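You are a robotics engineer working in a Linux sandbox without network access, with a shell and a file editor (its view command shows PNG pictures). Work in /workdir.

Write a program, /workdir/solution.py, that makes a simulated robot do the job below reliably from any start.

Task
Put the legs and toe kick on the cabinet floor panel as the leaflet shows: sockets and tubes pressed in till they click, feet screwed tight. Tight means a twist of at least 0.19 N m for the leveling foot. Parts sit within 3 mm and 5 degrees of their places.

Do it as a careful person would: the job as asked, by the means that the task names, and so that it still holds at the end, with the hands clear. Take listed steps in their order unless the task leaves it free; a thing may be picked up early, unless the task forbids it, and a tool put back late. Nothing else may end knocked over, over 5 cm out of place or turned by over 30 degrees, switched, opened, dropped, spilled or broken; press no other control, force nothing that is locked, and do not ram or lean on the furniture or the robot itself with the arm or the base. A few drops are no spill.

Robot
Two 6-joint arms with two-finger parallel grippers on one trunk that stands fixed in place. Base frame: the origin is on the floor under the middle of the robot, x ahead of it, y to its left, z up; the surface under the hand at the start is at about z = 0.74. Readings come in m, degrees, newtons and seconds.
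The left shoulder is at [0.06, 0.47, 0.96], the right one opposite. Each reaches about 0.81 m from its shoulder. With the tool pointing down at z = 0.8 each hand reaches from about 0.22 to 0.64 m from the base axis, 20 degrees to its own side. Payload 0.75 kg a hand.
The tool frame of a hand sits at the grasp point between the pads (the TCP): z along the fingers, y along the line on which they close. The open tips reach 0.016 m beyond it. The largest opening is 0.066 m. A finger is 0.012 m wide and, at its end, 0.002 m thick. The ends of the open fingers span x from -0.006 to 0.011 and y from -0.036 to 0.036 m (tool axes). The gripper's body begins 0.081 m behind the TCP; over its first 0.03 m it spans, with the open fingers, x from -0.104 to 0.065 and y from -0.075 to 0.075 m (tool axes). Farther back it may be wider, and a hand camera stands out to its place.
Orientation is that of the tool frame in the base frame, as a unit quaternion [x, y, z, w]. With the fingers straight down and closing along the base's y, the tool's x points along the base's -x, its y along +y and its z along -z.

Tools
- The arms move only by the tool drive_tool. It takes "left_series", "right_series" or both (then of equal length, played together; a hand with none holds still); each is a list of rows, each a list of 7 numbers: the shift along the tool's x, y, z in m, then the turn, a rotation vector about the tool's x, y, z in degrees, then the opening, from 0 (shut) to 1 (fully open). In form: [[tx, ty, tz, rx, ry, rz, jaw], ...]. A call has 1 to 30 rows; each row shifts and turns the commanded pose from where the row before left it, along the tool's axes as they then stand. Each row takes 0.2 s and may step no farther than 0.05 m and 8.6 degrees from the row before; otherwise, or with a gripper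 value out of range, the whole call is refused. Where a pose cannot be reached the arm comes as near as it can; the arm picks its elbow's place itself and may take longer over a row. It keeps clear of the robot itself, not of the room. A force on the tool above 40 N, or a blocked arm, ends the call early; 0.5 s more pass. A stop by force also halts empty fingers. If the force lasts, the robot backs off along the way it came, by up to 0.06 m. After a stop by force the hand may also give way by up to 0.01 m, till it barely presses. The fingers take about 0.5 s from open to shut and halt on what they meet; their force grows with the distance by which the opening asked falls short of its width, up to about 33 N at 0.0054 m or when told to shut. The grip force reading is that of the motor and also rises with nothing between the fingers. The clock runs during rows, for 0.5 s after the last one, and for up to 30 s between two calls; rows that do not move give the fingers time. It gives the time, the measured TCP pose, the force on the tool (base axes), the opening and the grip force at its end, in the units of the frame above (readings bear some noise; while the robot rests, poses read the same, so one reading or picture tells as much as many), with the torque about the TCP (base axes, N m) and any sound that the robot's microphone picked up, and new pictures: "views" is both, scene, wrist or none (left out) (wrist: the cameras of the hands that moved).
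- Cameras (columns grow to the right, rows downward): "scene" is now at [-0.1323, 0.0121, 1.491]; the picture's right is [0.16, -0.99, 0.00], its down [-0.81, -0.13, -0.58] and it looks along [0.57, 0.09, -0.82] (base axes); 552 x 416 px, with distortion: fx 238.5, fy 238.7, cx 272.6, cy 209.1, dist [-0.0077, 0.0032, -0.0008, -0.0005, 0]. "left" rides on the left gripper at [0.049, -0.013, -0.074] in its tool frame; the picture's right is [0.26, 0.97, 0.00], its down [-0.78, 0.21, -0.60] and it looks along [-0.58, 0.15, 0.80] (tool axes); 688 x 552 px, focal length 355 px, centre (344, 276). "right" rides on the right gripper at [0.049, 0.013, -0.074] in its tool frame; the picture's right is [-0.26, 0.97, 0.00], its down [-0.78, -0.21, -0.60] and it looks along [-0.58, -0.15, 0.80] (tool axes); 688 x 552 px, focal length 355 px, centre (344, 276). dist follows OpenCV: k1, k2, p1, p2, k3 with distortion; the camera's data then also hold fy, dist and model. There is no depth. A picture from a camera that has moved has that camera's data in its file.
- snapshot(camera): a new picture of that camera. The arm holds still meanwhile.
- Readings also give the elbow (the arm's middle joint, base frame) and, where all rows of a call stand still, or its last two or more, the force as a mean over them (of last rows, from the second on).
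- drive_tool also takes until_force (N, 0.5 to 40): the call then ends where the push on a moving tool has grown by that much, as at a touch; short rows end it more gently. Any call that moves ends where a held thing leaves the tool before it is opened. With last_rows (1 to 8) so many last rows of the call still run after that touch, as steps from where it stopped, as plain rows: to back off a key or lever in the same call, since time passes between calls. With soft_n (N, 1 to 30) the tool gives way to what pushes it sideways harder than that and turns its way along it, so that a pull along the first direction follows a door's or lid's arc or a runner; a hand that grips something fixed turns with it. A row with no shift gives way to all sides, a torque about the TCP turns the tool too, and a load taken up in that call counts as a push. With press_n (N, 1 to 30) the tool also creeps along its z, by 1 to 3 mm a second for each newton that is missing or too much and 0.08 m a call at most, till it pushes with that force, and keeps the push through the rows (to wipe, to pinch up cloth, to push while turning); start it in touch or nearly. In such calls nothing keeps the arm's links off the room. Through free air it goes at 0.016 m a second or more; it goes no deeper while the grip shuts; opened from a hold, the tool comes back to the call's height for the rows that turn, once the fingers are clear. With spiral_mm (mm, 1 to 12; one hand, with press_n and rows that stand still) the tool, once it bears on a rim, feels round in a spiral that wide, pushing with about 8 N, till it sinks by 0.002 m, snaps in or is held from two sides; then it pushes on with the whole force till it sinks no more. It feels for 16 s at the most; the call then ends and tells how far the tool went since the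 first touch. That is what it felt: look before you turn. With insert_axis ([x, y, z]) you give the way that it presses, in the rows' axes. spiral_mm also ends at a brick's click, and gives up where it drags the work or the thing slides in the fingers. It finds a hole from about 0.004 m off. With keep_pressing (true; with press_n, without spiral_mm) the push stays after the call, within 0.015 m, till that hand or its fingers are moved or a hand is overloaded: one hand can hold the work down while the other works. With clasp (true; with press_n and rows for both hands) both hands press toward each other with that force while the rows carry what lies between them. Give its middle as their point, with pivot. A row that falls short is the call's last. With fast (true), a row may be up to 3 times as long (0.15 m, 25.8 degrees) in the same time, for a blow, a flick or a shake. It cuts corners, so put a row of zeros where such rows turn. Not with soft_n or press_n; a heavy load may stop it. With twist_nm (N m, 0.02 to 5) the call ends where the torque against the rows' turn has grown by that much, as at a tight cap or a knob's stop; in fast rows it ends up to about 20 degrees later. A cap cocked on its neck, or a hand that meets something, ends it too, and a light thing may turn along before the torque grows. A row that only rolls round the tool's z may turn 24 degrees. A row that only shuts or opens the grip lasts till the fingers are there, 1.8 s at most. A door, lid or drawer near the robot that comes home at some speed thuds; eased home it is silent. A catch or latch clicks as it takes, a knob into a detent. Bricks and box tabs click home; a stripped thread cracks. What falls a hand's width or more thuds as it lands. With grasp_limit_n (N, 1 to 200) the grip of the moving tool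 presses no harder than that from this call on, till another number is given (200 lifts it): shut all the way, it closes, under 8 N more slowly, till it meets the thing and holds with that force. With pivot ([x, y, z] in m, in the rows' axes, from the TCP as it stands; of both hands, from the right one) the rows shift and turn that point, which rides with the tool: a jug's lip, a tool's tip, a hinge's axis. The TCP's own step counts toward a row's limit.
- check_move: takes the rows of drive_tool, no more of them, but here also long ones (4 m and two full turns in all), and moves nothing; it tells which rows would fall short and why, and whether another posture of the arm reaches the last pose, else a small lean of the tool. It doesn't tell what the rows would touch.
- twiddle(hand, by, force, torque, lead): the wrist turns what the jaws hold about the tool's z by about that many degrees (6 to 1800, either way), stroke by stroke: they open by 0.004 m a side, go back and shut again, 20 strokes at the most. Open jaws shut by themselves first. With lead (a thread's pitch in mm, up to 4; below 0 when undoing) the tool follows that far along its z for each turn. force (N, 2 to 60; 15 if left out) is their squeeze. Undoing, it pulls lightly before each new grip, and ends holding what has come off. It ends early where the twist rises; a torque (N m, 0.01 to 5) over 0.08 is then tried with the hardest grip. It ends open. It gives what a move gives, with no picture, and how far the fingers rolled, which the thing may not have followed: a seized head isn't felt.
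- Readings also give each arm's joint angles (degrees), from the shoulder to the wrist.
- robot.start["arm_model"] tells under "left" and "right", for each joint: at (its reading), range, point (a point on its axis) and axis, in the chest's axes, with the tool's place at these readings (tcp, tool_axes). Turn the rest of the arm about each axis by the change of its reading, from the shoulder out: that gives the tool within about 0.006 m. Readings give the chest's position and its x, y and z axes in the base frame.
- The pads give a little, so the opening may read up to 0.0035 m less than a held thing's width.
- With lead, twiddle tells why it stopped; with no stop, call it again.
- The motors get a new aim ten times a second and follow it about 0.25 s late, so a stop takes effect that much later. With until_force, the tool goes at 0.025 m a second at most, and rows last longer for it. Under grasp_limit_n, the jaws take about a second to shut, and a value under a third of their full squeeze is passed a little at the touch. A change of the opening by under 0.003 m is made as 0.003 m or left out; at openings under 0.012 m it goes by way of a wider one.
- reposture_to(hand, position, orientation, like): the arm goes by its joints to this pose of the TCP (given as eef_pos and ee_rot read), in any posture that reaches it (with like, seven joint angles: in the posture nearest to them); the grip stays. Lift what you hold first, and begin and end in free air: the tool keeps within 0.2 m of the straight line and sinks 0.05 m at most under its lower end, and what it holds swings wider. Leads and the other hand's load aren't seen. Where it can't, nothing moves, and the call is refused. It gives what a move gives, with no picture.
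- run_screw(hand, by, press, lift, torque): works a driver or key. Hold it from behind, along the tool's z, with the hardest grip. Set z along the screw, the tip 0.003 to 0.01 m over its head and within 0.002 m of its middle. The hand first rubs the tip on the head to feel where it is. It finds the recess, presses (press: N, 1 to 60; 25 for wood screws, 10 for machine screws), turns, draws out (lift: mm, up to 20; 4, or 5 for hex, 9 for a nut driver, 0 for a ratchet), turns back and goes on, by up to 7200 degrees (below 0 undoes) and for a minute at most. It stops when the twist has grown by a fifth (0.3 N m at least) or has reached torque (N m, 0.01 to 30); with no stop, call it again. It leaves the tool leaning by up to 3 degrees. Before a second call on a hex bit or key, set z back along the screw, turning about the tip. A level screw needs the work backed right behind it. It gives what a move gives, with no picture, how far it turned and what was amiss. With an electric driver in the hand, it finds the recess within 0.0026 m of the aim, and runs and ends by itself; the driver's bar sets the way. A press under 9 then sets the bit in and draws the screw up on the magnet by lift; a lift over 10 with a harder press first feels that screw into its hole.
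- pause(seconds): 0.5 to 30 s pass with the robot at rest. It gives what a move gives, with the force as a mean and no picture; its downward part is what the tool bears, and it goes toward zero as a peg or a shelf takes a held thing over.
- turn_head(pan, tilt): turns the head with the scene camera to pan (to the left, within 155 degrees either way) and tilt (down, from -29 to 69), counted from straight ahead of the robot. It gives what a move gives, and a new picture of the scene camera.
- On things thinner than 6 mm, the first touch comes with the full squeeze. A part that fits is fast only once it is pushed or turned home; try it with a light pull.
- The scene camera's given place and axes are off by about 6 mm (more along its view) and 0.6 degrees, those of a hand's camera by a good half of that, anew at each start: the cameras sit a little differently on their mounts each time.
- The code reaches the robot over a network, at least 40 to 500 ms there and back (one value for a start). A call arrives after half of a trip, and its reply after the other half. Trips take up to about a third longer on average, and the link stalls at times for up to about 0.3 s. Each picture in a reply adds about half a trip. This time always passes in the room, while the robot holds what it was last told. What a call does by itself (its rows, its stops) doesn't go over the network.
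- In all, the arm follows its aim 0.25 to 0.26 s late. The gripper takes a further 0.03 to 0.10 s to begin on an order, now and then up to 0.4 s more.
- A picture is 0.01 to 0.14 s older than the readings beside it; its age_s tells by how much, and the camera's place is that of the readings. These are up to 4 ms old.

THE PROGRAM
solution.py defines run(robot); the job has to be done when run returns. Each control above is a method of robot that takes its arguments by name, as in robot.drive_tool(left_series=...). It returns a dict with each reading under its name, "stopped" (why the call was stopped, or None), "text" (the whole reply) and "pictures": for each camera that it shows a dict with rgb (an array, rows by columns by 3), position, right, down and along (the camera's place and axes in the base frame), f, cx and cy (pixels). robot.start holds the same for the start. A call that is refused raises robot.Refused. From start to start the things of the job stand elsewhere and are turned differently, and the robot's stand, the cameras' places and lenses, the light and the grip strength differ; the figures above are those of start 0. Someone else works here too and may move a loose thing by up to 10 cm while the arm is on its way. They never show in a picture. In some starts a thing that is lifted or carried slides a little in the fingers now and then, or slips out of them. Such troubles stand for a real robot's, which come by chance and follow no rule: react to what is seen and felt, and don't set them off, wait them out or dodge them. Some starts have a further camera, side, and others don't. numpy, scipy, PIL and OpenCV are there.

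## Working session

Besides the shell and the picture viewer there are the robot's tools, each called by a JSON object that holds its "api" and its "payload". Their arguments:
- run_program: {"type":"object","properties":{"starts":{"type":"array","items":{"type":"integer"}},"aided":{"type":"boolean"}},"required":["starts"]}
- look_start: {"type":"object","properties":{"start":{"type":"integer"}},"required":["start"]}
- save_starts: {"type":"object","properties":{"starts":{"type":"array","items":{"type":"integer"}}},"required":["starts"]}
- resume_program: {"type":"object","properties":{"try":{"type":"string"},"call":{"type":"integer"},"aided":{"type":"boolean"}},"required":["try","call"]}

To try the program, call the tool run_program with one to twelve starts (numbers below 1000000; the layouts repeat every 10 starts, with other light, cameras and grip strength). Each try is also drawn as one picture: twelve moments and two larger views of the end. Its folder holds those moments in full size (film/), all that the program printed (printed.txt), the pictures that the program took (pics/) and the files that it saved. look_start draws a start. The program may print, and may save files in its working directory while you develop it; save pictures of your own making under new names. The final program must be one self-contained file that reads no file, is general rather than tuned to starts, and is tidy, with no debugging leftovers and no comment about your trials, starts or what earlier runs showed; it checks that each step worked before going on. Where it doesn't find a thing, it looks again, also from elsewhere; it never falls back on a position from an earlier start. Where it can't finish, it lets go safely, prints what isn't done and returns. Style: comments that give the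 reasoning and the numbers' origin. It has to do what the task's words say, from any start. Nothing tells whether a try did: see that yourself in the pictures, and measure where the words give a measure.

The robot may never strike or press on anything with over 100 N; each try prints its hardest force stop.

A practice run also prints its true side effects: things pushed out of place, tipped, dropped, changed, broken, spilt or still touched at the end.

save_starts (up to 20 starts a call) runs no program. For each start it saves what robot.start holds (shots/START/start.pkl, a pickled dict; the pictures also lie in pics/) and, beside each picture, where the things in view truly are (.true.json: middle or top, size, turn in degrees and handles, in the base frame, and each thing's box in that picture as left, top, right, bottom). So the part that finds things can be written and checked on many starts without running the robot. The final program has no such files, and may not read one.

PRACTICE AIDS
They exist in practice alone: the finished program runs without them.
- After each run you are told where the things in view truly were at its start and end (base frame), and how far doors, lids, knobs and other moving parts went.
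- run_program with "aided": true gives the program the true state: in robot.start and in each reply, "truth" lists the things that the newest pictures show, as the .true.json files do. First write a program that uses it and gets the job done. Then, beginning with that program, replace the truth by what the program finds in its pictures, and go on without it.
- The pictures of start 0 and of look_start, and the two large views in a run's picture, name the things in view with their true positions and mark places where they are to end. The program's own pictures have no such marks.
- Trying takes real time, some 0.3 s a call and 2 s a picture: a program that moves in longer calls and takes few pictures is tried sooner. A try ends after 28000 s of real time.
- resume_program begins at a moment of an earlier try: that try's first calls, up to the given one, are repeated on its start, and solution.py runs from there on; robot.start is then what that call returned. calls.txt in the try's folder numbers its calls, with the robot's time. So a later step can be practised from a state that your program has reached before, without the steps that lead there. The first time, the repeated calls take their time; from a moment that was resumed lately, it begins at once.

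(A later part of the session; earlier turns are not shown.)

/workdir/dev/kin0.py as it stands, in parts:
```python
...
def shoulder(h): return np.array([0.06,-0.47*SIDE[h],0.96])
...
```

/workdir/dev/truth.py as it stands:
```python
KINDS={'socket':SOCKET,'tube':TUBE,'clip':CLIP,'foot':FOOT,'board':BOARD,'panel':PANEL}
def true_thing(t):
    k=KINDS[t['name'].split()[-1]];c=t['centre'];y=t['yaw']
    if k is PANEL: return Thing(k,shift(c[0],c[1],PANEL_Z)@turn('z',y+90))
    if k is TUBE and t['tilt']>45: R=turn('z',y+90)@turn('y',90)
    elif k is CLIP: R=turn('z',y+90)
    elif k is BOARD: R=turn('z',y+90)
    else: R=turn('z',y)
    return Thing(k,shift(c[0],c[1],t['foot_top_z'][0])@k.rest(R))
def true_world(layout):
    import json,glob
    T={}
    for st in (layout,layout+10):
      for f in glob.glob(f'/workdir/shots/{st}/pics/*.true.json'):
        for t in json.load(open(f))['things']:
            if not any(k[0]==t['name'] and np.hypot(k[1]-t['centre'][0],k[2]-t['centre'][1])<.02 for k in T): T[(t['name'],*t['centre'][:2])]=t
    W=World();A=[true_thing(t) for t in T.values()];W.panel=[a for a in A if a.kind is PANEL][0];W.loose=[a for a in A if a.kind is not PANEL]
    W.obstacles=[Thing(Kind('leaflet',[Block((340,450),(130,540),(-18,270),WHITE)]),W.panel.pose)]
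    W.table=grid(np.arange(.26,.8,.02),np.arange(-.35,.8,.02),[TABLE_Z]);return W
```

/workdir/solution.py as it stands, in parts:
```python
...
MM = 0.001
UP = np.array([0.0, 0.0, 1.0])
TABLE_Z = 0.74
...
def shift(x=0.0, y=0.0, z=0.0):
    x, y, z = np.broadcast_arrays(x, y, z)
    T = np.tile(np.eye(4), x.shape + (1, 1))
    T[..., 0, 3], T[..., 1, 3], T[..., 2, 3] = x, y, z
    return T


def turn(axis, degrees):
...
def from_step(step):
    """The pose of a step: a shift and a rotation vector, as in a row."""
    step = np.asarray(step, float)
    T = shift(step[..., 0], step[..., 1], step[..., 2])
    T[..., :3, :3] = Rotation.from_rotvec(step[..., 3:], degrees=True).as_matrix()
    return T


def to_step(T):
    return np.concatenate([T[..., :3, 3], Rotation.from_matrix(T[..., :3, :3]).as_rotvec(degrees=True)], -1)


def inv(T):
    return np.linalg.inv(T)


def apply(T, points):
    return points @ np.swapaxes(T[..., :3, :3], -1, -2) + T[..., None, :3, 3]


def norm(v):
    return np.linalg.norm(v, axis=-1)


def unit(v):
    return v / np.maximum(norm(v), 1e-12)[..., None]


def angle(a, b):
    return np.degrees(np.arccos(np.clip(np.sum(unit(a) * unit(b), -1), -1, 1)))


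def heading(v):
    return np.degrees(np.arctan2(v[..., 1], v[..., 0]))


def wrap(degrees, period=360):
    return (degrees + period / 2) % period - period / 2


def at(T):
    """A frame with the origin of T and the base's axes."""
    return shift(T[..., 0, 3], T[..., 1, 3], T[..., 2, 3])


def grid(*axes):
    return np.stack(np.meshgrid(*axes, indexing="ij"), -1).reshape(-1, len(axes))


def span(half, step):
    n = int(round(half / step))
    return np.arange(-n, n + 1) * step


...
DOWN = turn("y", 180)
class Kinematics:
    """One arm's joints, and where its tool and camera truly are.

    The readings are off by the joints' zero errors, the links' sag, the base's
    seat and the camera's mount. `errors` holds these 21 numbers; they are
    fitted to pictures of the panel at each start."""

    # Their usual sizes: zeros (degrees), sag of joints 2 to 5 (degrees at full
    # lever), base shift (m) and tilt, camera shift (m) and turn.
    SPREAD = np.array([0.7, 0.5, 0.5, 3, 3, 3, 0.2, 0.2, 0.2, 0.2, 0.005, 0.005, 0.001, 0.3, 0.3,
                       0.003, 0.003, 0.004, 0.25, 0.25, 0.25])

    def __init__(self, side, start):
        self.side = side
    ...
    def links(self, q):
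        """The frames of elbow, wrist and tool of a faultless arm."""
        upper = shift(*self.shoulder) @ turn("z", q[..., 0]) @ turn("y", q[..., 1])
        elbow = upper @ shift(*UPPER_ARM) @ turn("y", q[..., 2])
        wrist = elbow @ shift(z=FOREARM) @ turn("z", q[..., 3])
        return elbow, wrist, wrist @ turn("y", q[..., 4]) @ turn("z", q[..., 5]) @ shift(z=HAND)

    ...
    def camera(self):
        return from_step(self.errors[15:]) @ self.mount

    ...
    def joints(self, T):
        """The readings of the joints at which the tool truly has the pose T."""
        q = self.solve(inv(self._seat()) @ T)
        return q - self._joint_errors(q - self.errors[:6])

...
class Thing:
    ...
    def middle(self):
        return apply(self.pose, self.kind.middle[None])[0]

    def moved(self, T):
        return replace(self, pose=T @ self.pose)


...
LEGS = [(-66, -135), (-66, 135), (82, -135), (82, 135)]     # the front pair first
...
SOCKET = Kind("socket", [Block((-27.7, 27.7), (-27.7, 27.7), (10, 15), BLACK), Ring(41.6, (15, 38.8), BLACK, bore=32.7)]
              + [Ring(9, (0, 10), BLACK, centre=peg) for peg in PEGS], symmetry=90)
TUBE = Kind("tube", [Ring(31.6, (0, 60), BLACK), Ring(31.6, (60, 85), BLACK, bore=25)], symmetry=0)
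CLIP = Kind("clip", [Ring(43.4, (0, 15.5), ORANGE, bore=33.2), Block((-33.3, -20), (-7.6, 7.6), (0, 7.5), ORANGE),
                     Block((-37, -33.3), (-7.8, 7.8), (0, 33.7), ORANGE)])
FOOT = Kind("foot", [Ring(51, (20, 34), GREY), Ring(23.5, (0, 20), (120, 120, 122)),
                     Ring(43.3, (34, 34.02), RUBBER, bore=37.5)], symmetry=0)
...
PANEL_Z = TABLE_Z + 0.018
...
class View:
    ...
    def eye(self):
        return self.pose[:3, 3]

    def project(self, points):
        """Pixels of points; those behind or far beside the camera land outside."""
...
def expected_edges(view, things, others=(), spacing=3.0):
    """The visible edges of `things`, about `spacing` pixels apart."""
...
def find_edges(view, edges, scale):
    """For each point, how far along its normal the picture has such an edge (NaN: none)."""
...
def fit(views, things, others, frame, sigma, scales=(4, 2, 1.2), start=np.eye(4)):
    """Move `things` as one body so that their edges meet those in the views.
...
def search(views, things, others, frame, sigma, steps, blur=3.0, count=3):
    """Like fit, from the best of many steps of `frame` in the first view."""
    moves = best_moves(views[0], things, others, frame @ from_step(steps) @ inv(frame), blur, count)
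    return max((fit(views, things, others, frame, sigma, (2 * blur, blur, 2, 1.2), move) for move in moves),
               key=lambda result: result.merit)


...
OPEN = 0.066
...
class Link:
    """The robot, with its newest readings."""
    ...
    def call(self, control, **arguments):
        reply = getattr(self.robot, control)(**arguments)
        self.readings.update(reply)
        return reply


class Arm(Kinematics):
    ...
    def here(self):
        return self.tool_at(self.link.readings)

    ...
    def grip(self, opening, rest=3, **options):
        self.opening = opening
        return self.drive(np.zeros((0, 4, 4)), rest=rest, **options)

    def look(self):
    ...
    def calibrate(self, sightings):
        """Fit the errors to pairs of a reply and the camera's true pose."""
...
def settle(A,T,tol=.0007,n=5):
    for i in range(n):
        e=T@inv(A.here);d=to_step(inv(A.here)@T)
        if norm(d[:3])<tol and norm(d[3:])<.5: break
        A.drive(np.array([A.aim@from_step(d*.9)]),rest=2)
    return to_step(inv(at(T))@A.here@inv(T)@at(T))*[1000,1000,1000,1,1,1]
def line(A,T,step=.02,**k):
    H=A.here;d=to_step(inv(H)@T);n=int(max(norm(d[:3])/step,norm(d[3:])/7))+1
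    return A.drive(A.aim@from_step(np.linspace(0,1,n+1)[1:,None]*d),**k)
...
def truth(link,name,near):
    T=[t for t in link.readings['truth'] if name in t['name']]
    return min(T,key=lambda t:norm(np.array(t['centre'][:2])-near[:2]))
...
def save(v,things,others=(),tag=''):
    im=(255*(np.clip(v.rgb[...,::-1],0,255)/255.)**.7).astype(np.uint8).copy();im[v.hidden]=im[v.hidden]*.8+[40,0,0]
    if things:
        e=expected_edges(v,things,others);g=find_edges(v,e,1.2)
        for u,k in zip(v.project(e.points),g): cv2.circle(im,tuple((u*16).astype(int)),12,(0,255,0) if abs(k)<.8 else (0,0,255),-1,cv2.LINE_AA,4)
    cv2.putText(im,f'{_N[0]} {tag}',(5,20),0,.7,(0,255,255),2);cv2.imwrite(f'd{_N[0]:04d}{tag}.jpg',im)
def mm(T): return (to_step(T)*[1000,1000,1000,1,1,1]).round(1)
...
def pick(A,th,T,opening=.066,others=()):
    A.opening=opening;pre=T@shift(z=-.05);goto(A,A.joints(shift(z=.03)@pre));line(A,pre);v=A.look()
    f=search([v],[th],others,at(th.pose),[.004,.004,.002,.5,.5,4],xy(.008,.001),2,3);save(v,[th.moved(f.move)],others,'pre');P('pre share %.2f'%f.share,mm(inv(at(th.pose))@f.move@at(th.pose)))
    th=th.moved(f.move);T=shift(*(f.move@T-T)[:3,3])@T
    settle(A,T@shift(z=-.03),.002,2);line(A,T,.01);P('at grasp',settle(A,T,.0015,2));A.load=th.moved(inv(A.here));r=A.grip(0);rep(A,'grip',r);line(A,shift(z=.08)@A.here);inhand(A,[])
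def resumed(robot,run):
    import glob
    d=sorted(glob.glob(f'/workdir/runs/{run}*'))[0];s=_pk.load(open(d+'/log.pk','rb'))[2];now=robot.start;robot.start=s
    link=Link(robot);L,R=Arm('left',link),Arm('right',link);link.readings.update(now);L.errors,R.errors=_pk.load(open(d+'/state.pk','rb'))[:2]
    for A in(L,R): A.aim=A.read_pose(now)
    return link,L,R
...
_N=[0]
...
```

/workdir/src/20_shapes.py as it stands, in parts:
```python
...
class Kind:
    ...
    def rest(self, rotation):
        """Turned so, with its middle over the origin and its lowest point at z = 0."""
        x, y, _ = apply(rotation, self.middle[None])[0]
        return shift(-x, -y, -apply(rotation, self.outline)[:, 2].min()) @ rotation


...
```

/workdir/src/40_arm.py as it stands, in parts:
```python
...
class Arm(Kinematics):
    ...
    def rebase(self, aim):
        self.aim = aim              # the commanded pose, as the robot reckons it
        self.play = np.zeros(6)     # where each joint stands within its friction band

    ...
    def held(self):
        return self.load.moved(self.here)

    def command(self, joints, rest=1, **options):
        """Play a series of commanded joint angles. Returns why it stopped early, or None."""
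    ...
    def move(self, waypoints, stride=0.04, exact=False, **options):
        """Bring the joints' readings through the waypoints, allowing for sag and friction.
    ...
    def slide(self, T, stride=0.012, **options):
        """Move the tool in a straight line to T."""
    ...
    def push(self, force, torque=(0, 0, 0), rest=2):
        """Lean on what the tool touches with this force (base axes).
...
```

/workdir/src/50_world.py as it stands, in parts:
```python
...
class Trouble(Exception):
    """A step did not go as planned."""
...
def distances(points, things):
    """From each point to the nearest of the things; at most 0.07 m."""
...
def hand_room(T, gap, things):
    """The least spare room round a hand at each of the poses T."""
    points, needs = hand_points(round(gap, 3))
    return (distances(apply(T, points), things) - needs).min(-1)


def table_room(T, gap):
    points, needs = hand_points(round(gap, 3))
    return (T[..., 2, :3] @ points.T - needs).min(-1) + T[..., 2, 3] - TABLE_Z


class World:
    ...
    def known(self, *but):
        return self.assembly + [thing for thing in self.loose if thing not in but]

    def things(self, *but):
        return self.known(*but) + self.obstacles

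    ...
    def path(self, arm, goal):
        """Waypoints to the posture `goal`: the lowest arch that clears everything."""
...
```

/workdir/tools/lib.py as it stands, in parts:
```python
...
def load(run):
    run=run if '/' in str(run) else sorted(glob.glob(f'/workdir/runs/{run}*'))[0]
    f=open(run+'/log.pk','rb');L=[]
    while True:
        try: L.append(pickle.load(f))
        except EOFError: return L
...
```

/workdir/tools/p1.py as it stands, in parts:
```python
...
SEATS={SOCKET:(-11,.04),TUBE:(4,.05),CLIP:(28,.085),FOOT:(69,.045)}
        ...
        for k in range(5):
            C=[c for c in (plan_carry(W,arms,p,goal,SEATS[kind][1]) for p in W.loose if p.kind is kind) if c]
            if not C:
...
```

```bash
cd /workdir && cat > src/70_plan.py <<'E'


# ---------------------------------------------------------------------------
# Choosing grasps, and stopovers where one grasp won't do
# ---------------------------------------------------------------------------

AZIMUTHS = np.arange(0, 360, 15)
BACK_OFF = 0.06         # a hand looks at a part from this far before it takes it
STOPOVER = 4.0          # the cost of setting a part down and taking it again


def grasp(azimuth, lean, height, lead):
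    """The tool in a part's frame. The pads straddle its axis, at `height` and `lead` behind the tips."""
    return turn("z", azimuth) @ shift(z=height) @ turn("y", lean) @ DOWN @ shift(x=-PAD_X, z=lead - TIP)


@lru_cache
def grasps(kind):
    """All grasps of a kind and their costs: the first index is the azimuth, the second the style."""
    lean, height, lead, cost = np.array([(lean, *hold) for lean in span(170, 10) for hold in kind.holds]).T
    poses = grasp(AZIMUTHS[:, None], lean, height * MM, lead * MM)
    clear = hand_room(poses, kind.width + 0.006, [Thing(kind, np.eye(4))]) > -0.001
    return poses, np.where(clear, cost, np.inf)


def effort(arm, T):
    """The cost of working at the poses T: low with the fingers down and the joints far from their ends."""
    q = arm.joints(T)
    slack = arm.slack(q)
    cost = ((angle(T[..., :3, 2], -UP) / 35) ** 2 + np.maximum(20 - slack, 0) ** 2 / 100
            + (q[..., 3] / 90) ** 2 + (q[..., 5] / 200) ** 2)
    return np.where(slack > 0, cost, np.inf)


def access(T, width, things):
    """The cost of getting the fingers to the poses T between the things, and the opening for it.

    They pass 8 mm from the part on each side, or 4 mm where it is crowded."""
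    way = T @ shift(z=-np.linspace(0, BACK_OFF, 3))[:, None]
    openings = np.minimum(width + np.array([0.016, 0.008]), OPEN)
    room = np.array([hand_room(way, opening, things).min(0) for opening in openings])
    costs = np.where(room > 0, np.maximum(0.008 - room, 0) / 0.004, np.inf) + [[0], [1.5]]
    return costs.min(0), openings[costs.argmin(0)]


def possible(kind, pose):
    """The costs of the grasps in which the hand stays above the table."""
    poses, costs = grasps(kind)
    T = pose @ poses
    return np.where((T[..., 2, 2] < 0) & (table_room(T, kind.width) > 0), costs, np.inf)


def rate(arm, kind, pose, rise, things):
    """The cost of each grasp of a part at `pose`, if it also has to be held `rise` higher."""
    T, costs = pose @ grasps(kind)[0], possible(kind, pose)
    live = np.isfinite(costs)
    reached = arm.slack(arm.joints(np.array([shift(z=rise) @ T[live], T[live] @ shift(z=-BACK_OFF)]))).min(0) > 0
    costs[live] += np.where(reached, effort(arm, T[live]), np.inf)
    live = np.isfinite(costs)
    if live.any():
        costs[live] += access(T[live], kind.width, things)[0]
    return costs


@dataclass
class Carry:
    """One arm takes a part with one grasp to one place."""
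    cost: float
    arm: Arm
    part: Thing
    hold: np.ndarray        # the tool in the part's frame
    place: np.ndarray
    final: bool


def free_spots(world, count=30):
    """Level places on the table or the panel that are clear of everything, spread over the middle."""
    points = world.table.copy()
    inset = np.min([0.13, 0.19] - np.abs(apply(inv(world.panel.pose), points)[:, :2]), 1)
    points[:, 2] = np.where(inset > 0, PANEL_Z, TABLE_Z)
    points = points[(np.abs(inset) > 0.055) & (distances(points + 0.015 * UP, world.things()[1:]) > 0.062)]
    spots = []
    # Both arms reach best near the robot's middle line.
    for point in points[np.argsort(norm(points[:, :2] - [0.3, world.panel.middle[1] / 3]))]:
        if len(spots) < count and all(norm(point - spot) > 0.035 for spot in spots):
            spots.append(point)
    return np.array(spots)


def stopovers(world, arms, kind):
    """Poses in which a part could be set down, and for each arm the least effort of each style of grasp there."""
    spots = shift(*free_spots(world).T)
    places, efforts = [], {arm: [] for arm in arms}
    for lean in kind.rests:
        for yaw in range(0, 360, 45) if lean % 180 else [0]:
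            lie = turn("z", yaw) @ kind.rest(turn("y", lean))
            places += list(spots @ lie)
            allowed = possible(kind, shift(z=TABLE_Z) @ lie)
            live = np.isfinite(allowed)
            for arm in arms:
                costs = np.repeat(allowed[None], len(spots), 0)
                costs[:, live] += effort(arm, shift(z=0.02) @ spots[:, None] @ lie @ grasps(kind)[0][live])
                efforts[arm] += list(costs.min(1))
    return places, {arm: np.array(costs) for arm, costs in efforts.items()}


def plan_carry(world, arms, parts, goal, rise):
    """The first carry of the cheapest way to bring one of `parts` to the pose `goal`, or None."""
    kind = parts[0].kind
    holds = grasps(kind)[0]
    take = {(arm, part): rate(arm, kind, part.pose, 0.02, world.things(part)) for arm in arms for part in parts}
    # Fitting is the harder half of a carry, so its effort counts twice.
    give = {arm: 2 * rate(arm, kind, goal, rise, world.things(*parts)) for arm in arms}
    best = Carry(np.inf, None, None, None, None, True)
    for (arm, part), costs in take.items():
        for spin in range(0, 360, kind.symmetry or 15):
            total = costs + np.roll(give[arm], -spin // 15, 0)
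            if total.min() < best.cost:
                best = Carry(total.min(), arm, part, holds.reshape(-1, 4, 4)[total.argmin()],
                             goal @ turn("z", spin), True)
    if best.cost < STOPOVER + 2:
        return best

    # Shortest paths over one or two stopovers. At each, the part may be turned about its axis at will.
    places, stay = stopovers(world, arms, kind)
    onward = np.min([(stay[arm] + give[arm].min(0)).min(1) for arm in arms], 0)
    twice = np.min([(stay[arm] + (stay[arm] + onward[:, None]).min(0)).min(1) for arm in arms], 0)
    onward = np.minimum(onward, twice + STOPOVER) + STOPOVER
    checked = {}
    while True:
        totals = {(arm, part): (costs.min(0) + stay[arm]).min(1) + onward for (arm, part), costs in take.items()}
        arm, part = min(totals, key=lambda pair: totals[pair].min())
        index = totals[arm, part].argmin()
        if totals[arm, part][index] >= best.cost:
            return best if best.arm else None
        if (arm, index) in checked:
            break
        checked[arm, index] = rate(arm, kind, places[index], 0.03, world.things())
        stay[arm][index] = checked[arm, index].min(0)
    style = (take[arm, part].min(0) + stay[arm][index]).argmin()
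    first, second = take[arm, part][:, style].argmin(), checked[arm, index][:, style].argmin()
    return Carry(totals[arm, part][index], arm, part, holds[first, style],
                 places[index] @ turn("z", AZIMUTHS[second] - AZIMUTHS[first]), False)
E
python3 - <<'E'
s=open('tools/p1.py').read()
s=s.replace("C=[c for c in (plan_carry(W,arms,p,goal,SEATS[kind][1]) for p in W.loose if p.kind is kind) if c]","C=[c for c in [plan_carry(W,arms,[p for p in W.loose if p.kind is kind],goal,SEATS[kind][1])] if c]")
open('tools/p1.py','w').write(s)
E
cat > src/80_job.py <<'E'


# ---------------------------------------------------------------------------
# The job
# ---------------------------------------------------------------------------

@dataclass
class Joint:
    """How a part goes on a leg: heights of its origin over the panel (m)."""
    entry: float        # where it meets its seat's rim
    home: float


JOINTS = {SOCKET: Joint(0.0, -0.011), TUBE: Joint(0.028, 0.004), CLIP: Joint(0.089, 0.028), FOOT: Joint(0.089, 0.069)}
HOVER = 0.025


def trace(*words):
    """Stands in for the development log."""


def steps(half, step, yaws=(0,)):
    """Level shifts and turns, as steps of a frame."""
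    x, y, yaw = grid(span(half, step), span(half, step), yaws).T
    return np.stack([x, y, 0 * x, 0 * x, 0 * x, yaw], 1)


class Job:
    def __init__(self, robot):
        self.link = Link(robot)
        self.arms = [Arm(side, self.link) for side in ("left", "right")]
        self.world = World()

    # -- Getting about

    def parking(self, arm):
        """Folded, high, and swung outward so that the head sees the whole table."""
        return np.array([55 * np.sign(arm.shoulder[1]), -25, 105, 0, 90, 0])

    def park_at_start(self):
        for arm in self.arms:
            q = self.parking(arm)
            T = arm.links(q)[2]
            self.link.call("reposture_to", hand=arm.side, position=T[:3, 3].tolist(),
                           orientation=Rotation.from_matrix(T[:3, :3]).as_quat().tolist(),
                           like=np.insert(q * arm.signs, 2, 0).tolist())
            arm.rebase(T)

    def park(self, arm):
        if np.abs(arm.q - self.parking(arm)).max() > 5:
            self.travel(arm, self.parking(arm), alone=False)

    def travel(self, arm, q, alone=True):
        for other in self.arms:
            if alone and other is not arm:
                self.park(other)
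        way = self.world.path(arm, q) if arm.slack(q) > -3 else None
        if way is None:
            raise Trouble(f"the {arm.side} arm has no free way")
        self.check(arm.move(way))

    def check(self, stopped):
        if stopped:
            raise Trouble(stopped)

    # -- Handling a part

    def take(self, arm, part, hold):
        world, kind = self.world, part.kind
        arm.opening = access((part.pose @ hold)[None], kind.width, world.things(part))[1][0]
        self.travel(arm, arm.joints(part.pose @ hold @ shift(z=-BACK_OFF)))
        view = arm.look()
        seen = search([view], [part], world.known(part), shift(*part.middle), [0.004, 0.004, 0.002, 0.3, 0.3, 4],
                      steps(0.008, 0.001), blur=2)
        trace("take", kind.name, view, part, seen)
        part.pose = seen.move @ part.pose
        T = part.pose @ hold
        self.check(arm.slide(T @ shift(z=-0.012), exact=True) or arm.settle(T, 0.0015, 2))
        trace("at grasp", mm(inv(T) @ arm.here), arm.force)
        arm.grip(0)
        if not -0.005 < arm.gap - kind.width < 0.002:
            raise Trouble(f"the fingers missed the {kind.name}")
        # The pads centre the part and lay its axis in their plane.
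        pose = inv(arm.here) @ part.pose
        pads = shift(PAD_X, 0, 0.005)
        pose = pads @ from_step([0, 0, 0, *np.degrees(np.cross(pose[:3, 2], pose[:3, 2] * [1, 0, 1]))]) @ inv(pads) @ pose
        pose[1, 3] = 0
        arm.load = Thing(kind, pose)
        world.loose.remove(part)
        self.check(arm.slide(shift(z=0.025) @ arm.here, 0.02, rest=0))

    def inspect(self, arm):
        """Look how the load sits in the fingers; it may have slid."""
        view, part, tool = arm.look(), arm.held, arm.here
        frame = part.pose @ shift(z=apply(inv(arm.load.pose), np.array([[PAD_X, 0, 0.005]]))[0, 2])
        frame = frame @ turn("z", heading(tool[:3, 1] @ frame[:3, :3]) - 90)
        seen = fit([view], [part], self.world.known(), frame, [0.002, 0.0007, 0.003, 0.5, 2, 2], (10, 5, 2.5, 1.5))
        trace("held", part.kind.name, view, part, seen, frame)
        arm.load = part.moved(inv(tool) @ seen.move)
        return view

    def let_go(self, arm):
        part, T = arm.held, arm.here
        opening = access(T[None], part.kind.width, self.world.things())[1][0]
        arm.load = None
        arm.grip(opening)
        self.check(arm.slide(T @ shift(z=-BACK_OFF), 0.02))
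        return part

    def set_down(self, arm, place):
        self.travel(arm, arm.joints(shift(z=0.03) @ place @ inv(arm.load.pose)))
        self.inspect(arm)
        T = place @ inv(arm.load.pose)
        self.check(arm.slide(shift(z=0.008) @ T, exact=True) or arm.slide(shift(z=-0.002) @ T, 0.005, exact=True))
        trace("down", mm(inv(place) @ arm.held.pose), arm.force)
        self.let_go(arm)
        self.world.loose.append(Thing(self.kind, place))

    def enter(self, arm, goal):
        """Feel the held part into its seat at the pose `goal`. Returns the goal as seen."""
        world, joint = self.world, JOINTS[arm.load.kind]
        rim = shift(z=joint.entry - joint.home)
        self.travel(arm, arm.joints(shift(z=HOVER) @ rim @ goal @ inv(arm.load.pose)))
        view = self.inspect(arm)
        seen = fit([view], world.assembly, [arm.held, *world.loose], at(goal), [0.002, 0.002, 0.001, 0.15, 0.15, 0.3],
                   (6, 3, 2, 1.2))
        trace("seat", "", view, world.assembly, seen, at(goal))
        goal = seen.move @ goal
        T = rim @ goal @ inv(arm.load.pose)
        self.check(arm.slide(shift(z=0.011) @ T, exact=True) or arm.slide(shift(z=0.005) @ T, exact=True)
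                   or arm.slide(shift(z=0.002) @ T, exact=True))
        trace("over", mm(inv(rim @ goal) @ arm.held.pose), arm.force)
        stopped = arm.command([], rest=5, press_n=8, spiral_mm=3, insert_axis=(-arm.here[2, :3]).tolist())
        trace("spiral", mm(inv(goal) @ arm.held.pose), arm.force, self.link.readings["time"], stopped)
        return goal

    def press_home(self, arm, goal):
        self.link.heard = ""
        for force in (10, 16, 22, 28, 33, 37):
            stopped = arm.push(-force * UP)
            trace("push", force, mm(inv(goal) @ arm.held.pose), arm.force, self.link.heard, stopped)
            if "snap" in self.link.heard:
                break
        arm.push(0 * UP)
E
cat > dev/ex_common.py <<'E'
rng=np.random.default_rng(0)
def aim_at(W,A,target,dist,elev,az,spread=12,floor=.88):
    n=3000;el=elev+rng.normal(0,spread/2,n);a=az+rng.normal(0,spread,n);roll=rng.uniform(-180,180,n)
    ray=unit(np.array([0,0,.03])-A.camera()[:3,3]+[0.012,0,0]);F=np.eye(4);F[:3,:3]=Rotation.align_vectors([ray],[UP])[0].as_matrix();F[:3,3]=A.camera()[:3,3]
    T=shift(*target)@turn('z',a)@turn('y',90+el)@shift(z=-dist)@turn('z',roll)@inv(F)
    q=A.joints(T);cost=((el-elev)*2)**2+(a-az)**2*np.cos(np.radians(elev))**2+.01*np.abs(q[:,5])**2+.02*q[:,3]**2
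    cost[(A.slack(q)<5)|~(table_room(T,.066)>floor-TABLE_Z)]=np.inf
    for i in np.argsort(cost)[:30]:
        if np.isfinite(cost[i]) and W.room(A,q[i][None])[0]>.015: return q[i]
def calib(J,A,n=7):
    panel=J.world.panel;S=[];base=heading(panel.middle-A.shoulder)
    for k,(el,az,d) in enumerate([(75,0,.3),(50,0,.33),(55,45,.33),(85,90,.3),(55,-45,.33),(65,-80,.3),(40,10,.36),(60,80,.3),(45,-30,.4),(45,30,.4)]):
        q=aim_at(J.world,A,panel.middle,d,el,base+az,20)
        if q is None: continue
        J.travel(A,q);v=A.look();a=span(8,1);st=np.c_[np.zeros((len(a)**2*7,3)),grid(a,a,span(7.5,2.5))]
        f=search([v],[panel],[],v.pose,[.015]*3+[5]*3,st,4,4)
        if f.share>.55: S.append((dict(A.link.readings),inv(f.move)@v.pose));res=A.calibrate(S)
        if len(S)>=n: break
    P(A.side,'calib',len(S),res.round(1),A.errors[:6].round(1),A.errors[15:18]*1000)
def tell(J,*names):
    for t in J.link.readings.get('truth',[]):
        if any(n in t['name'] for n in names) and norm(np.array(t['centre'][:2])-J.world.panel.middle[:2])<.2: P('   truth',t['name'],t['centre'],t['yaw'],t['tilt'],t['foot_top_z'])
E
cat > dev/wrap.py <<'E'


# ---- dev wrapper: logs every call ----
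import pickle as _pk, traceback as _tb, time as _time, glob as _glob, io as _io
np.set_printoptions(precision=4,suppress=True,linewidth=200)
_OUT=open('out.txt','w');_N=[0];_T=[0.]
def P(*a): print(f'[{_N[0]} {_T[0]:.0f}s]',*a,file=_OUT,flush=True)
def mm(T): return (to_step(T)*[1000,1000,1000,1,1,1]).round(1)
def save(v,things,others=(),tag=''):
    im=(255*(np.clip(v.rgb[...,::-1],0,255)/255.)**.7).astype(np.uint8).copy();im[v.hidden]=im[v.hidden]*.85+[25,0,0]
    if things:
        e=expected_edges(v,things,others,5);g=find_edges(v,e,1.2)
        for u,k in zip(v.project(e.points),g): cv2.circle(im,tuple((u*16).astype(int)),14,(0,255,0) if abs(k)<1.2 else (0,0,255),-1,cv2.LINE_AA,4)
    cv2.putText(im,f'{_N[0]} {tag}',(5,20),0,.7,(0,255,255),2);cv2.imwrite(f'd{_N[0]:04d}{tag}.jpg',im)
_JOB=[None]
def trace(*w):
    if len(w)>4 and isinstance(w[2],View):
        tag,name,v,th,f=w[:5];th=th if isinstance(th,list) else [th];F=w[5] if len(w)>5 else shift(*th[0].middle);J=_JOB[0]
        others=[t for t in J.world.known() if not any(t is x or (t.kind is x.kind and np.allclose(t.pose,x.pose)) for x in th)]+[a.held for a in J.arms if a.load and tag!='held']
        save(v,[t.moved(f.move) for t in th],others,tag);P(tag,name,'share %.2f n %d'%(f.share,f.found),mm(inv(F)@f.move@F),*w[6:])
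    else: P(*w)
class _Pk(_pk.Pickler):
    def persistent_id(s,o):
        if isinstance(o,Kind) and globals().get(o.name.upper()) is o: return o.name.upper()
        if isinstance(o,Link): return 'link'
        if isinstance(o,(Job,World,Thing,Kind,Block,Ring,Arm)): return None
def _enc(o):
    if isinstance(o,Kind) and globals().get(o.name.upper()) is o: return ('@g',o.name.upper())
    if isinstance(o,Link): return ('@link',)
    if type(o).__name__ in('Job','World','Thing','Kind','Block','Ring','Arm'): return ('@o',type(o).__name__,{k:_enc(v) for k,v in vars(o).items()})
    if isinstance(o,list): return [_enc(x) for x in o]
    return o
def _dec(o,link):
    if isinstance(o,list): return [_dec(x,link) for x in o]
    if isinstance(o,tuple) and len(o) and isinstance(o[0],str):
        if o[0]=='@g': return globals()[o[1]]
        if o[0]=='@link': return link
        if o[0]=='@o': x=object.__new__(globals()[o[1]]);vars(x).update({k:_dec(v,link) for k,v in o[2].items()});return x
    return o
def checkpoint(J): _pk.dump(_enc(J),open(f'state{_N[0]:04d}.pk','wb'));P('checkpoint')
def resumed(robot,run,call):
    d=sorted(_glob.glob(f'/workdir/runs/{run}*'))[0];link=Link(robot);J=_dec(_pk.load(open(f'{d}/state{call:04d}.pk','rb')),link);_JOB[0]=J;_N[0]=call
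    for n,k,r in _calls(d,call): link.readings.update({a:b for a,b in r.items() if a!='pictures'})
    return J
def _calls(d,call):
    f=open(d+'/log.pk','rb')
    while True:
        try: n,k,r=_pk.load(f)
        except EOFError: return
        if r.get('N',0)>call: return
        yield n,k,r
class _Logged:
    def __init__(s,robot):
        s._r=robot;s.start=robot.start;s.Refused=robot.Refused;s._f=open('log.pk','wb');s._put('start',{},robot.start)
    def _put(s,name,k,r):
        r=dict(r);r['N']=_N[0];_T[0]=r.get('time',_T[0]);r['pictures']={c:dict(p,rgb=cv2.imencode('.png',p['rgb'],[cv2.IMWRITE_PNG_COMPRESSION,1])[1]) for c,p in r.get('pictures',{}).items()}
        _pk.dump((name,k,r),s._f);s._f.flush()
    def __getattr__(s,name):
        def f(**k):
            _N[0]+=1
            try: r=getattr(s._r,name)(**k)
            except s.Refused as e:
                _N[0]-=1;P('REFUSED',name,e);raise
            s._put(name,k,r);return r
        return f
_run=run;_init=Job.__init__
def _new(s,robot): _init(s,robot);_JOB[0]=s
Job.__init__=_new
def run(robot):
    t=_time.time()
    try: _run(_Logged(robot))
    except Exception: P(_tb.format_exc());print('CRASH',_tb.format_exc()[-600:])
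    P('real %.0f cpu %.0f'%(_time.time()-t,_time.process_time()))
E
cat > tools/ex.sh <<'E'
#!/bin/bash
cd /workdir; cat src/[0-8]*.py dev/truth.py dev/ex_common.py "$1" dev/wrap.py > solution.py; python3 -m py_compile solution.py
E
cat > dev/ex4.py <<'E'
def run(robot):
    J=Job(robot);J.world=W=true_world(4);J.park_at_start();P(J.arms[0].q,J.arms[1].q)
    for A in J.arms[::-1]: calib(J,A)
    for kind in(SOCKET,TUBE,CLIP):
        J.kind=kind;j=JOINTS[kind]
        for leg in ([2,3,0,1] if kind is not CLIP else [0,1]):
            for k in range(4):
                checkpoint(J);goal=W.panel.pose@shift(*np.array(LEGS[leg])*MM,j.home)
                c=plan_carry(W,J.arms,[p for p in W.loose if p.kind is kind],goal,j.entry-j.home+HOVER);A=c.arm
                P('==',kind.name,leg,A.side,'cost %.1f'%c.cost,c.final,'tilts',angle((c.part.pose@c.hold)[:3,2],-UP).round(),angle((c.place@c.hold)[:3,2],-UP).round())
                J.take(A,c.part,c.hold)
                if not c.final: J.set_down(A,c.place);continue
                goal=J.enter(A,c.place)
                if kind is CLIP:
                    for i in range(2): P(A.slide(goal@inv(A.load.pose),.01),mm(inv(goal)@A.held.pose),A.force)
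                else: J.press_home(A,goal)
                J.let_go(A);th=Thing(kind,goal);v=A.look();f=fit([v],[th],W.known(),goal,[.002,.002,.004,1,1,3],(8,4,2,1.2));trace('after','',v,th,f,goal)
                W.fitted.append(Thing(kind,inv(W.panel.pose)@c.place));tell(J,kind.name,'panel');break
    checkpoint(J)
E
tools/ex.sh dev/ex4.py; timeout 300 python3 tools/p1.py 4
```

```text
4 board pockets 178.0
   socket  l2(10>10) | l1(0>0) | l1(0>0) | l1(0>0) 2s
   tube  l8(40>49) | l7(50>39) | r8(50>39) | r10(40>49) l0(0>0) 12s
   clip  l0(0>0) | l0(0>0) 13s
   foot  l1(19>19) | r4(0>0) l0(0>0) | r1(19>19) | r8(29>30) l0(0>0) 16s
```

{"api": "run_program", "payload": {"starts": [4], "aided": true}}

```text
start 4: the program ran to its end; ended at 292 s after 123 calls; force stops 1, the hardest at 42 N; side effects: none; picture: runs/008_start4/film.png
truly, at the start (base frame, m): cabinet floor panel middle [0.419, 0.224, 0.749], turned -91.0 degrees; toe kick clip middle [0.584, 0.487, 0.757], turned 70.0 degrees; toe kick clip middle [0.476, 0.654, 0.757], turned -71.0 degrees; toe kick board middle [0.659, 0.174, 0.789], turned 88.0 degrees; leg socket middle [0.294, 0.499, 0.759], turned 173.0 degrees; leg tube middle [0.317, -0.077, 0.755], turned 1.0 degrees; leveling foot middle [0.438, -0.028, 0.757], turned 90.0 degrees; leg socket middle [0.385, 0.468, 0.759], turned 170.0 degrees; leg tube middle [0.567, -0.157, 0.755], turned 52.0 degrees; leveling foot middle [0.375, -0.191, 0.757], turned -173.0 degrees; leg socket middle [0.492, 0.5, 0.759], turned 173.0 degrees; leg tube middle [0.398, -0.106, 0.755], turned 71.0 degrees; leveling foot middle [0.574, -0.244, 0.757], turned -3.0 degrees; leg socket middle [0.367, 0.686, 0.759], turned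 164.0 degrees; leg tube middle [0.391, -0.293, 0.755], turned -84.0 degrees; leveling foot middle [0.673, -0.181, 0.757], turned 78.0 degrees
truly, at the end (base frame, m): cabinet floor panel middle [0.418, 0.224, 0.749], turned -92.0 degrees; toe kick board middle [0.659, 0.174, 0.789], turned 88.0 degrees; leg socket middle [0.357, 0.361, 0.767], turned 178.0 degrees; leg tube middle [0.283, -0.171, 0.756], turned 153.0 degrees; leveling foot middle [0.438, -0.028, 0.757], turned 90.0 degrees; leg socket middle [0.505, 0.357, 0.767], turned 178.0 degrees; leg tube middle [0.567, -0.157, 0.755], turned 52.0 degrees; leveling foot middle [0.375, -0.191, 0.757], turned -173.0 degrees; leg socket middle [0.504, 0.078, 0.777], turned 91.0 degrees; leg tube middle [0.398, -0.106, 0.755], turned 71.0 degrees; leveling foot middle [0.574, -0.244, 0.757], turned -3.0 degrees; leg socket middle [0.348, 0.091, 0.767], turned 88.0 degrees; leg tube middle [0.391, -0.293, 0.755], turned -84.0 degrees; leveling foot middle [0.673, -0.181, 0.757], turned 78.0 degrees
CRASH Traceback (most recent call last):
  File "solution.py", line 1243, in run
    try: _run(_Logged(robot))
         ~~~~^^^^^^^^^^^^^^^^
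  File "solution.py", line 1164, in run
    J.take(A,c.part,c.hold)
    ~~~~~~^^^^^^^^^^^^^^^^^
  File "solution.py", line 1050, in take
    raise Trouble(f"the fingers missed the {kind.name}")
<run_path>.Trouble: the fingers missed the tube
```

```bash
cd /workdir && cat runs/008_start4/out.txt | cut -c1-230 | grep -v "^  \(File\|  \)"
```

```text
[2 6s] [ 54.7872 -24.4631 105.271    0.0365  90.0054  -0.1914] [-54.8312 -24.2905 105.1559  -0.0703  89.7896   0.0428]
[17 48s] right calib 7 [1.7 0.6 0.4 2.  0.5 0.8 0.8] [-0.1  0.3 -0.3  1.5  1.6 -0.7] [ 2.3431  5.6012 -6.5341]
[33 81s] left calib 7 [1.5 0.5 0.4 0.4 0.3 0.7 0.7] [ 0.4  0.1  0.  -0.  -0.2 -0.7] [-1.5736  1.3287 -0.7889]
[33 81s] checkpoint
[33 81s] == socket 2 left cost 1.7 True tilts 10.0 10.0
[35 86s] take socket share 0.56 n 245 [-1.5  0.6 -1.2 -0.   0.   0.3]
[38 92s] at grasp [-1.3 -0.1 -0.8  0.2 -0.1 -0.1] [-4.   1.1  1.7]
[42 99s] held socket share 0.42 n 237 [ 0.3  0.7  1.3 -0.5 -0.8 -0. ]
[42 99s] seat  share 1.00 n 104 [-0.1  0.1  0.3  0.  -0.  -0. ]
[45 104s] over [-2.  -0.4  2.6  0.1  0.2  0.1] [ 2.5 -2.1 -1.1]
[46 122s] spiral [-7.9 -8.9 10.4 -1.7  1.9  1.4] [-2.5  4.2  9.1] 122.3 None
[47 124s] push 10 [-8.  -9.2 10.3 -1.9  2.1  1.1] [ 4.7 -2.9 15. ]   None
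[48 126s] push 16 [-8.  -9.3 10.1 -2.   2.2  1. ] [ 4.6 -1.2 22.5]    None
[49 128s] push 22 [-8.  -9.3 10.1 -2.   2.3  1. ] [ 7.1 -4.1 28.9]     None
[50 130s] push 28 [-8.  -9.4 10.1 -2.1  2.3  0.9] [ 6.8 -3.5 33.9]      None
[51 132s] push 33 [-8.  -9.3 10.  -2.   2.3  0.8] [ 1.7  0.3 39.3]       None
[52 133s] push 37 [-8.5 -9.2 10.3 -2.   2.4  0.8] [ 1.4 -1.4 -0.4]        stopped in row 3 (left hand): the force on the tool passed its limit at 42 N (the readings are from after the stop); the commanded pose is now the measured 
[56 138s] after  share 0.09 n 18 [-0.6  0.4 -2.7  0.1  0.  -0. ]
[56 138s]    truth cabinet floor panel [0.419, 0.224, 0.749] -91.0 0 [0.74, 0.758]
[56 138s]    truth leg socket [0.505, 0.079, 0.777] 91.0 0 [0.758, 0.797]
[56 138s] checkpoint
[56 138s] == socket 3 left cost 1.0 True tilts 0.0 0.0
[58 143s] take socket share 0.60 n 215 [-0.9 -0.1  0.2  0.2  0.2  0.8]
[61 149s] at grasp [-0.3 -1.4  0.5  0.3 -0.4 -0.1] [ 3.3  0.8 -2.2]
[65 154s] held socket share 0.36 n 177 [-0.7  0.  -0.4  0.5 -1.   0.7]
[65 154s] seat  share 1.00 n 67 [-0.1 -0.1 -0.1 -0.  -0.   0.1]
[68 159s] over [-0.5  1.4  3.5  0.3  0.  -0.2] [-3.1 -0.2  1.5]
[69 177s] spiral [-2.2  0.3  2.2  0.1  0.7  0.5] [ 1.9 -0.4 10.8] 176.9 None
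[70 179s] push 10 [-2.1  0.3  1.9  0.3  1.   0.6] [ 3.1 -0.8 14.9]   None
[71 180s] push 16 [-2.   0.5  0.4  0.3  1.2  0.6] [ 6.  -1.9 16.2]    None
[72 182s] push 22 [-2.6  0.3 -0.9  0.4  1.6  0.7] [ 5.  -2.4 25.2]    snap None
[76 188s] after  share 0.52 n 178 [-1.7  0.4 -0.6 -0.4  0.2 -0.7]
[76 188s]    truth cabinet floor panel [0.419, 0.224, 0.749] -92.0 0 [0.74, 0.758]
[76 188s]    truth leg socket [0.505, 0.357, 0.767] 178.0 1 [0.747, 0.787]
[76 188s]    truth leg socket [0.506, 0.078, 0.777] 91.0 0 [0.758, 0.797]
[76 188s] checkpoint
[76 188s] == socket 0 left cost 1.0 True tilts 0.0 0.0
[78 193s] take socket share 0.62 n 263 [-2.7 -1.  -0.  -0.  -0.2  0.2]
[81 199s] at grasp [ 6.1  0.2  1.9  0.2  0.6 -0. ] [-2.1 -1.7  2.4]
[85 207s] held socket share 0.48 n 217 [ 2.7  0.2 -0.4 -0.2 -0.1  0.5]
[85 207s] seat  share 0.90 n 142 [ 0.2 -0.2  0.1  0.  -0.  -0.2]
[88 212s] over [-1.7 -1.2  3.1 -0.3  0.3  0.2] [ 1.  -0.4  1.7]
[89 222s] spiral [ 0.4  0.5  4.4 -0.9  1.3 -0.3] [ 1.7 -2.2  2.3] 221.9 stopped in row 5 (left hand): it sank and bears again, or is held from two sides; the commanded pose is now the measured one
[90 224s] push 10 [ 0.5  0.5  4.3 -0.9  1.3 -0.3] [ 1.  -2.   4.7]   None
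[91 225s] push 16 [ 0.4  0.5  4.1 -1.1  1.3 -0.3] [ 1.  -2.1 12.2]    None
[92 227s] push 22 [ 0.5  0.7  0.7 -1.   1.3 -0.3] [ 3.2 -3.5 14.6]     None
[93 229s] push 28 [ 0.5  0.3 -0.1 -1.1  1.3 -0.3] [ 2.5 -3.6 25.6]     snap None
[97 236s] after  share 0.43 n 144 [ 0.9  1.6  0.4  0.1  0.2 -0.2]
[97 236s]    truth cabinet floor panel [0.418, 0.224, 0.749] -92.0 0 [0.74, 0.758]
[97 236s]    truth leg socket [0.505, 0.356, 0.767] 178.0 1 [0.747, 0.787]
[97 236s]    truth leg socket [0.505, 0.078, 0.777] 91.0 0 [0.758, 0.797]
[97 236s]    truth leg socket [0.348, 0.091, 0.767] 88.0 1 [0.747, 0.787]
[97 236s] checkpoint
[97 236s] == socket 1 left cost 1.4 True tilts 0.0 0.0
[99 240s] take socket share 0.63 n 239 [-1.2 -1.2  0.   0.1  0.4  0.8]
[102 246s] at grasp [-3.  -2.4 -1.1  0.7 -0.6 -0.4] [-1.6  0.5 -3.4]
[106 251s] held socket share 0.40 n 203 [ 0.4  0.1 -0.4  0.5  0.   0.3]
[106 251s] seat  share 0.76 n 328 [ 0.7  0.1 -0.3 -0.  -0.  -0.3]
[109 256s] over [-0.3  0.3  2.7  0.2 -0.1  0.3] [ 3.8 -0.1 -3.9]
[110 265s] spiral [-1.7 -0.3  4.4  0.9  1.4 -0.1] [ 1.  -0.1  3.3] 265.4 stopped in row 5 (left hand): it sank and bears again, or is held from two sides; the commanded pose is now the measured one
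[111 267s] push 10 [-1.7 -0.3  4.3  1.1  1.5 -0. ] [ 3.9 -1.   7.8]   None
[112 269s] push 16 [-1.6 -0.4  4.2  1.   1.4 -0. ] [ 4.5 -1.7 11.4]    None
[113 270s] push 22 [-1.7 -0.2  3.   1.   1.6  0. ] [ 2.9 -0.7 16.4]     None
[114 272s] push 28 [-1.4 -0.3  0.2  0.9  1.4 -0.1] [ 5.7 -2.5 19. ]     snap None
[118 280s] after  share 0.48 n 160 [-0.1 -0.3  0.5 -0.7 -0.2  0. ]
[118 280s]    truth cabinet floor panel [0.418, 0.224, 0.749] -92.0 0 [0.74, 0.758]
[118 280s]    truth leg socket [0.357, 0.361, 0.767] 178.0 1 [0.747, 0.787]
[118 280s]    truth leg socket [0.505, 0.357, 0.767] 178.0 1 [0.747, 0.787]
[118 280s]    truth leg socket [0.504, 0.078, 0.777] 91.0 0 [0.758, 0.797]
[118 280s]    truth leg socket [0.348, 0.091, 0.767] 88.0 1 [0.747, 0.787]
[118 280s] checkpoint
[118 280s] == tube 2 left cost 8.1 True tilts 40.0 50.0
[120 286s] take tube share 0.06 n 15 [-8.1 -5.6  1.5  0.   0.  -0.4]
[122 291s] at grasp [-0.7 -0.1 -0.2 -0.1  0.1  0.2] [-2.3  4.6  2. ]
[123 292s] Traceback (most recent call last):
<run_path>.Trouble: the fingers missed the tube

[123 292s] real 397 cpu 14
```

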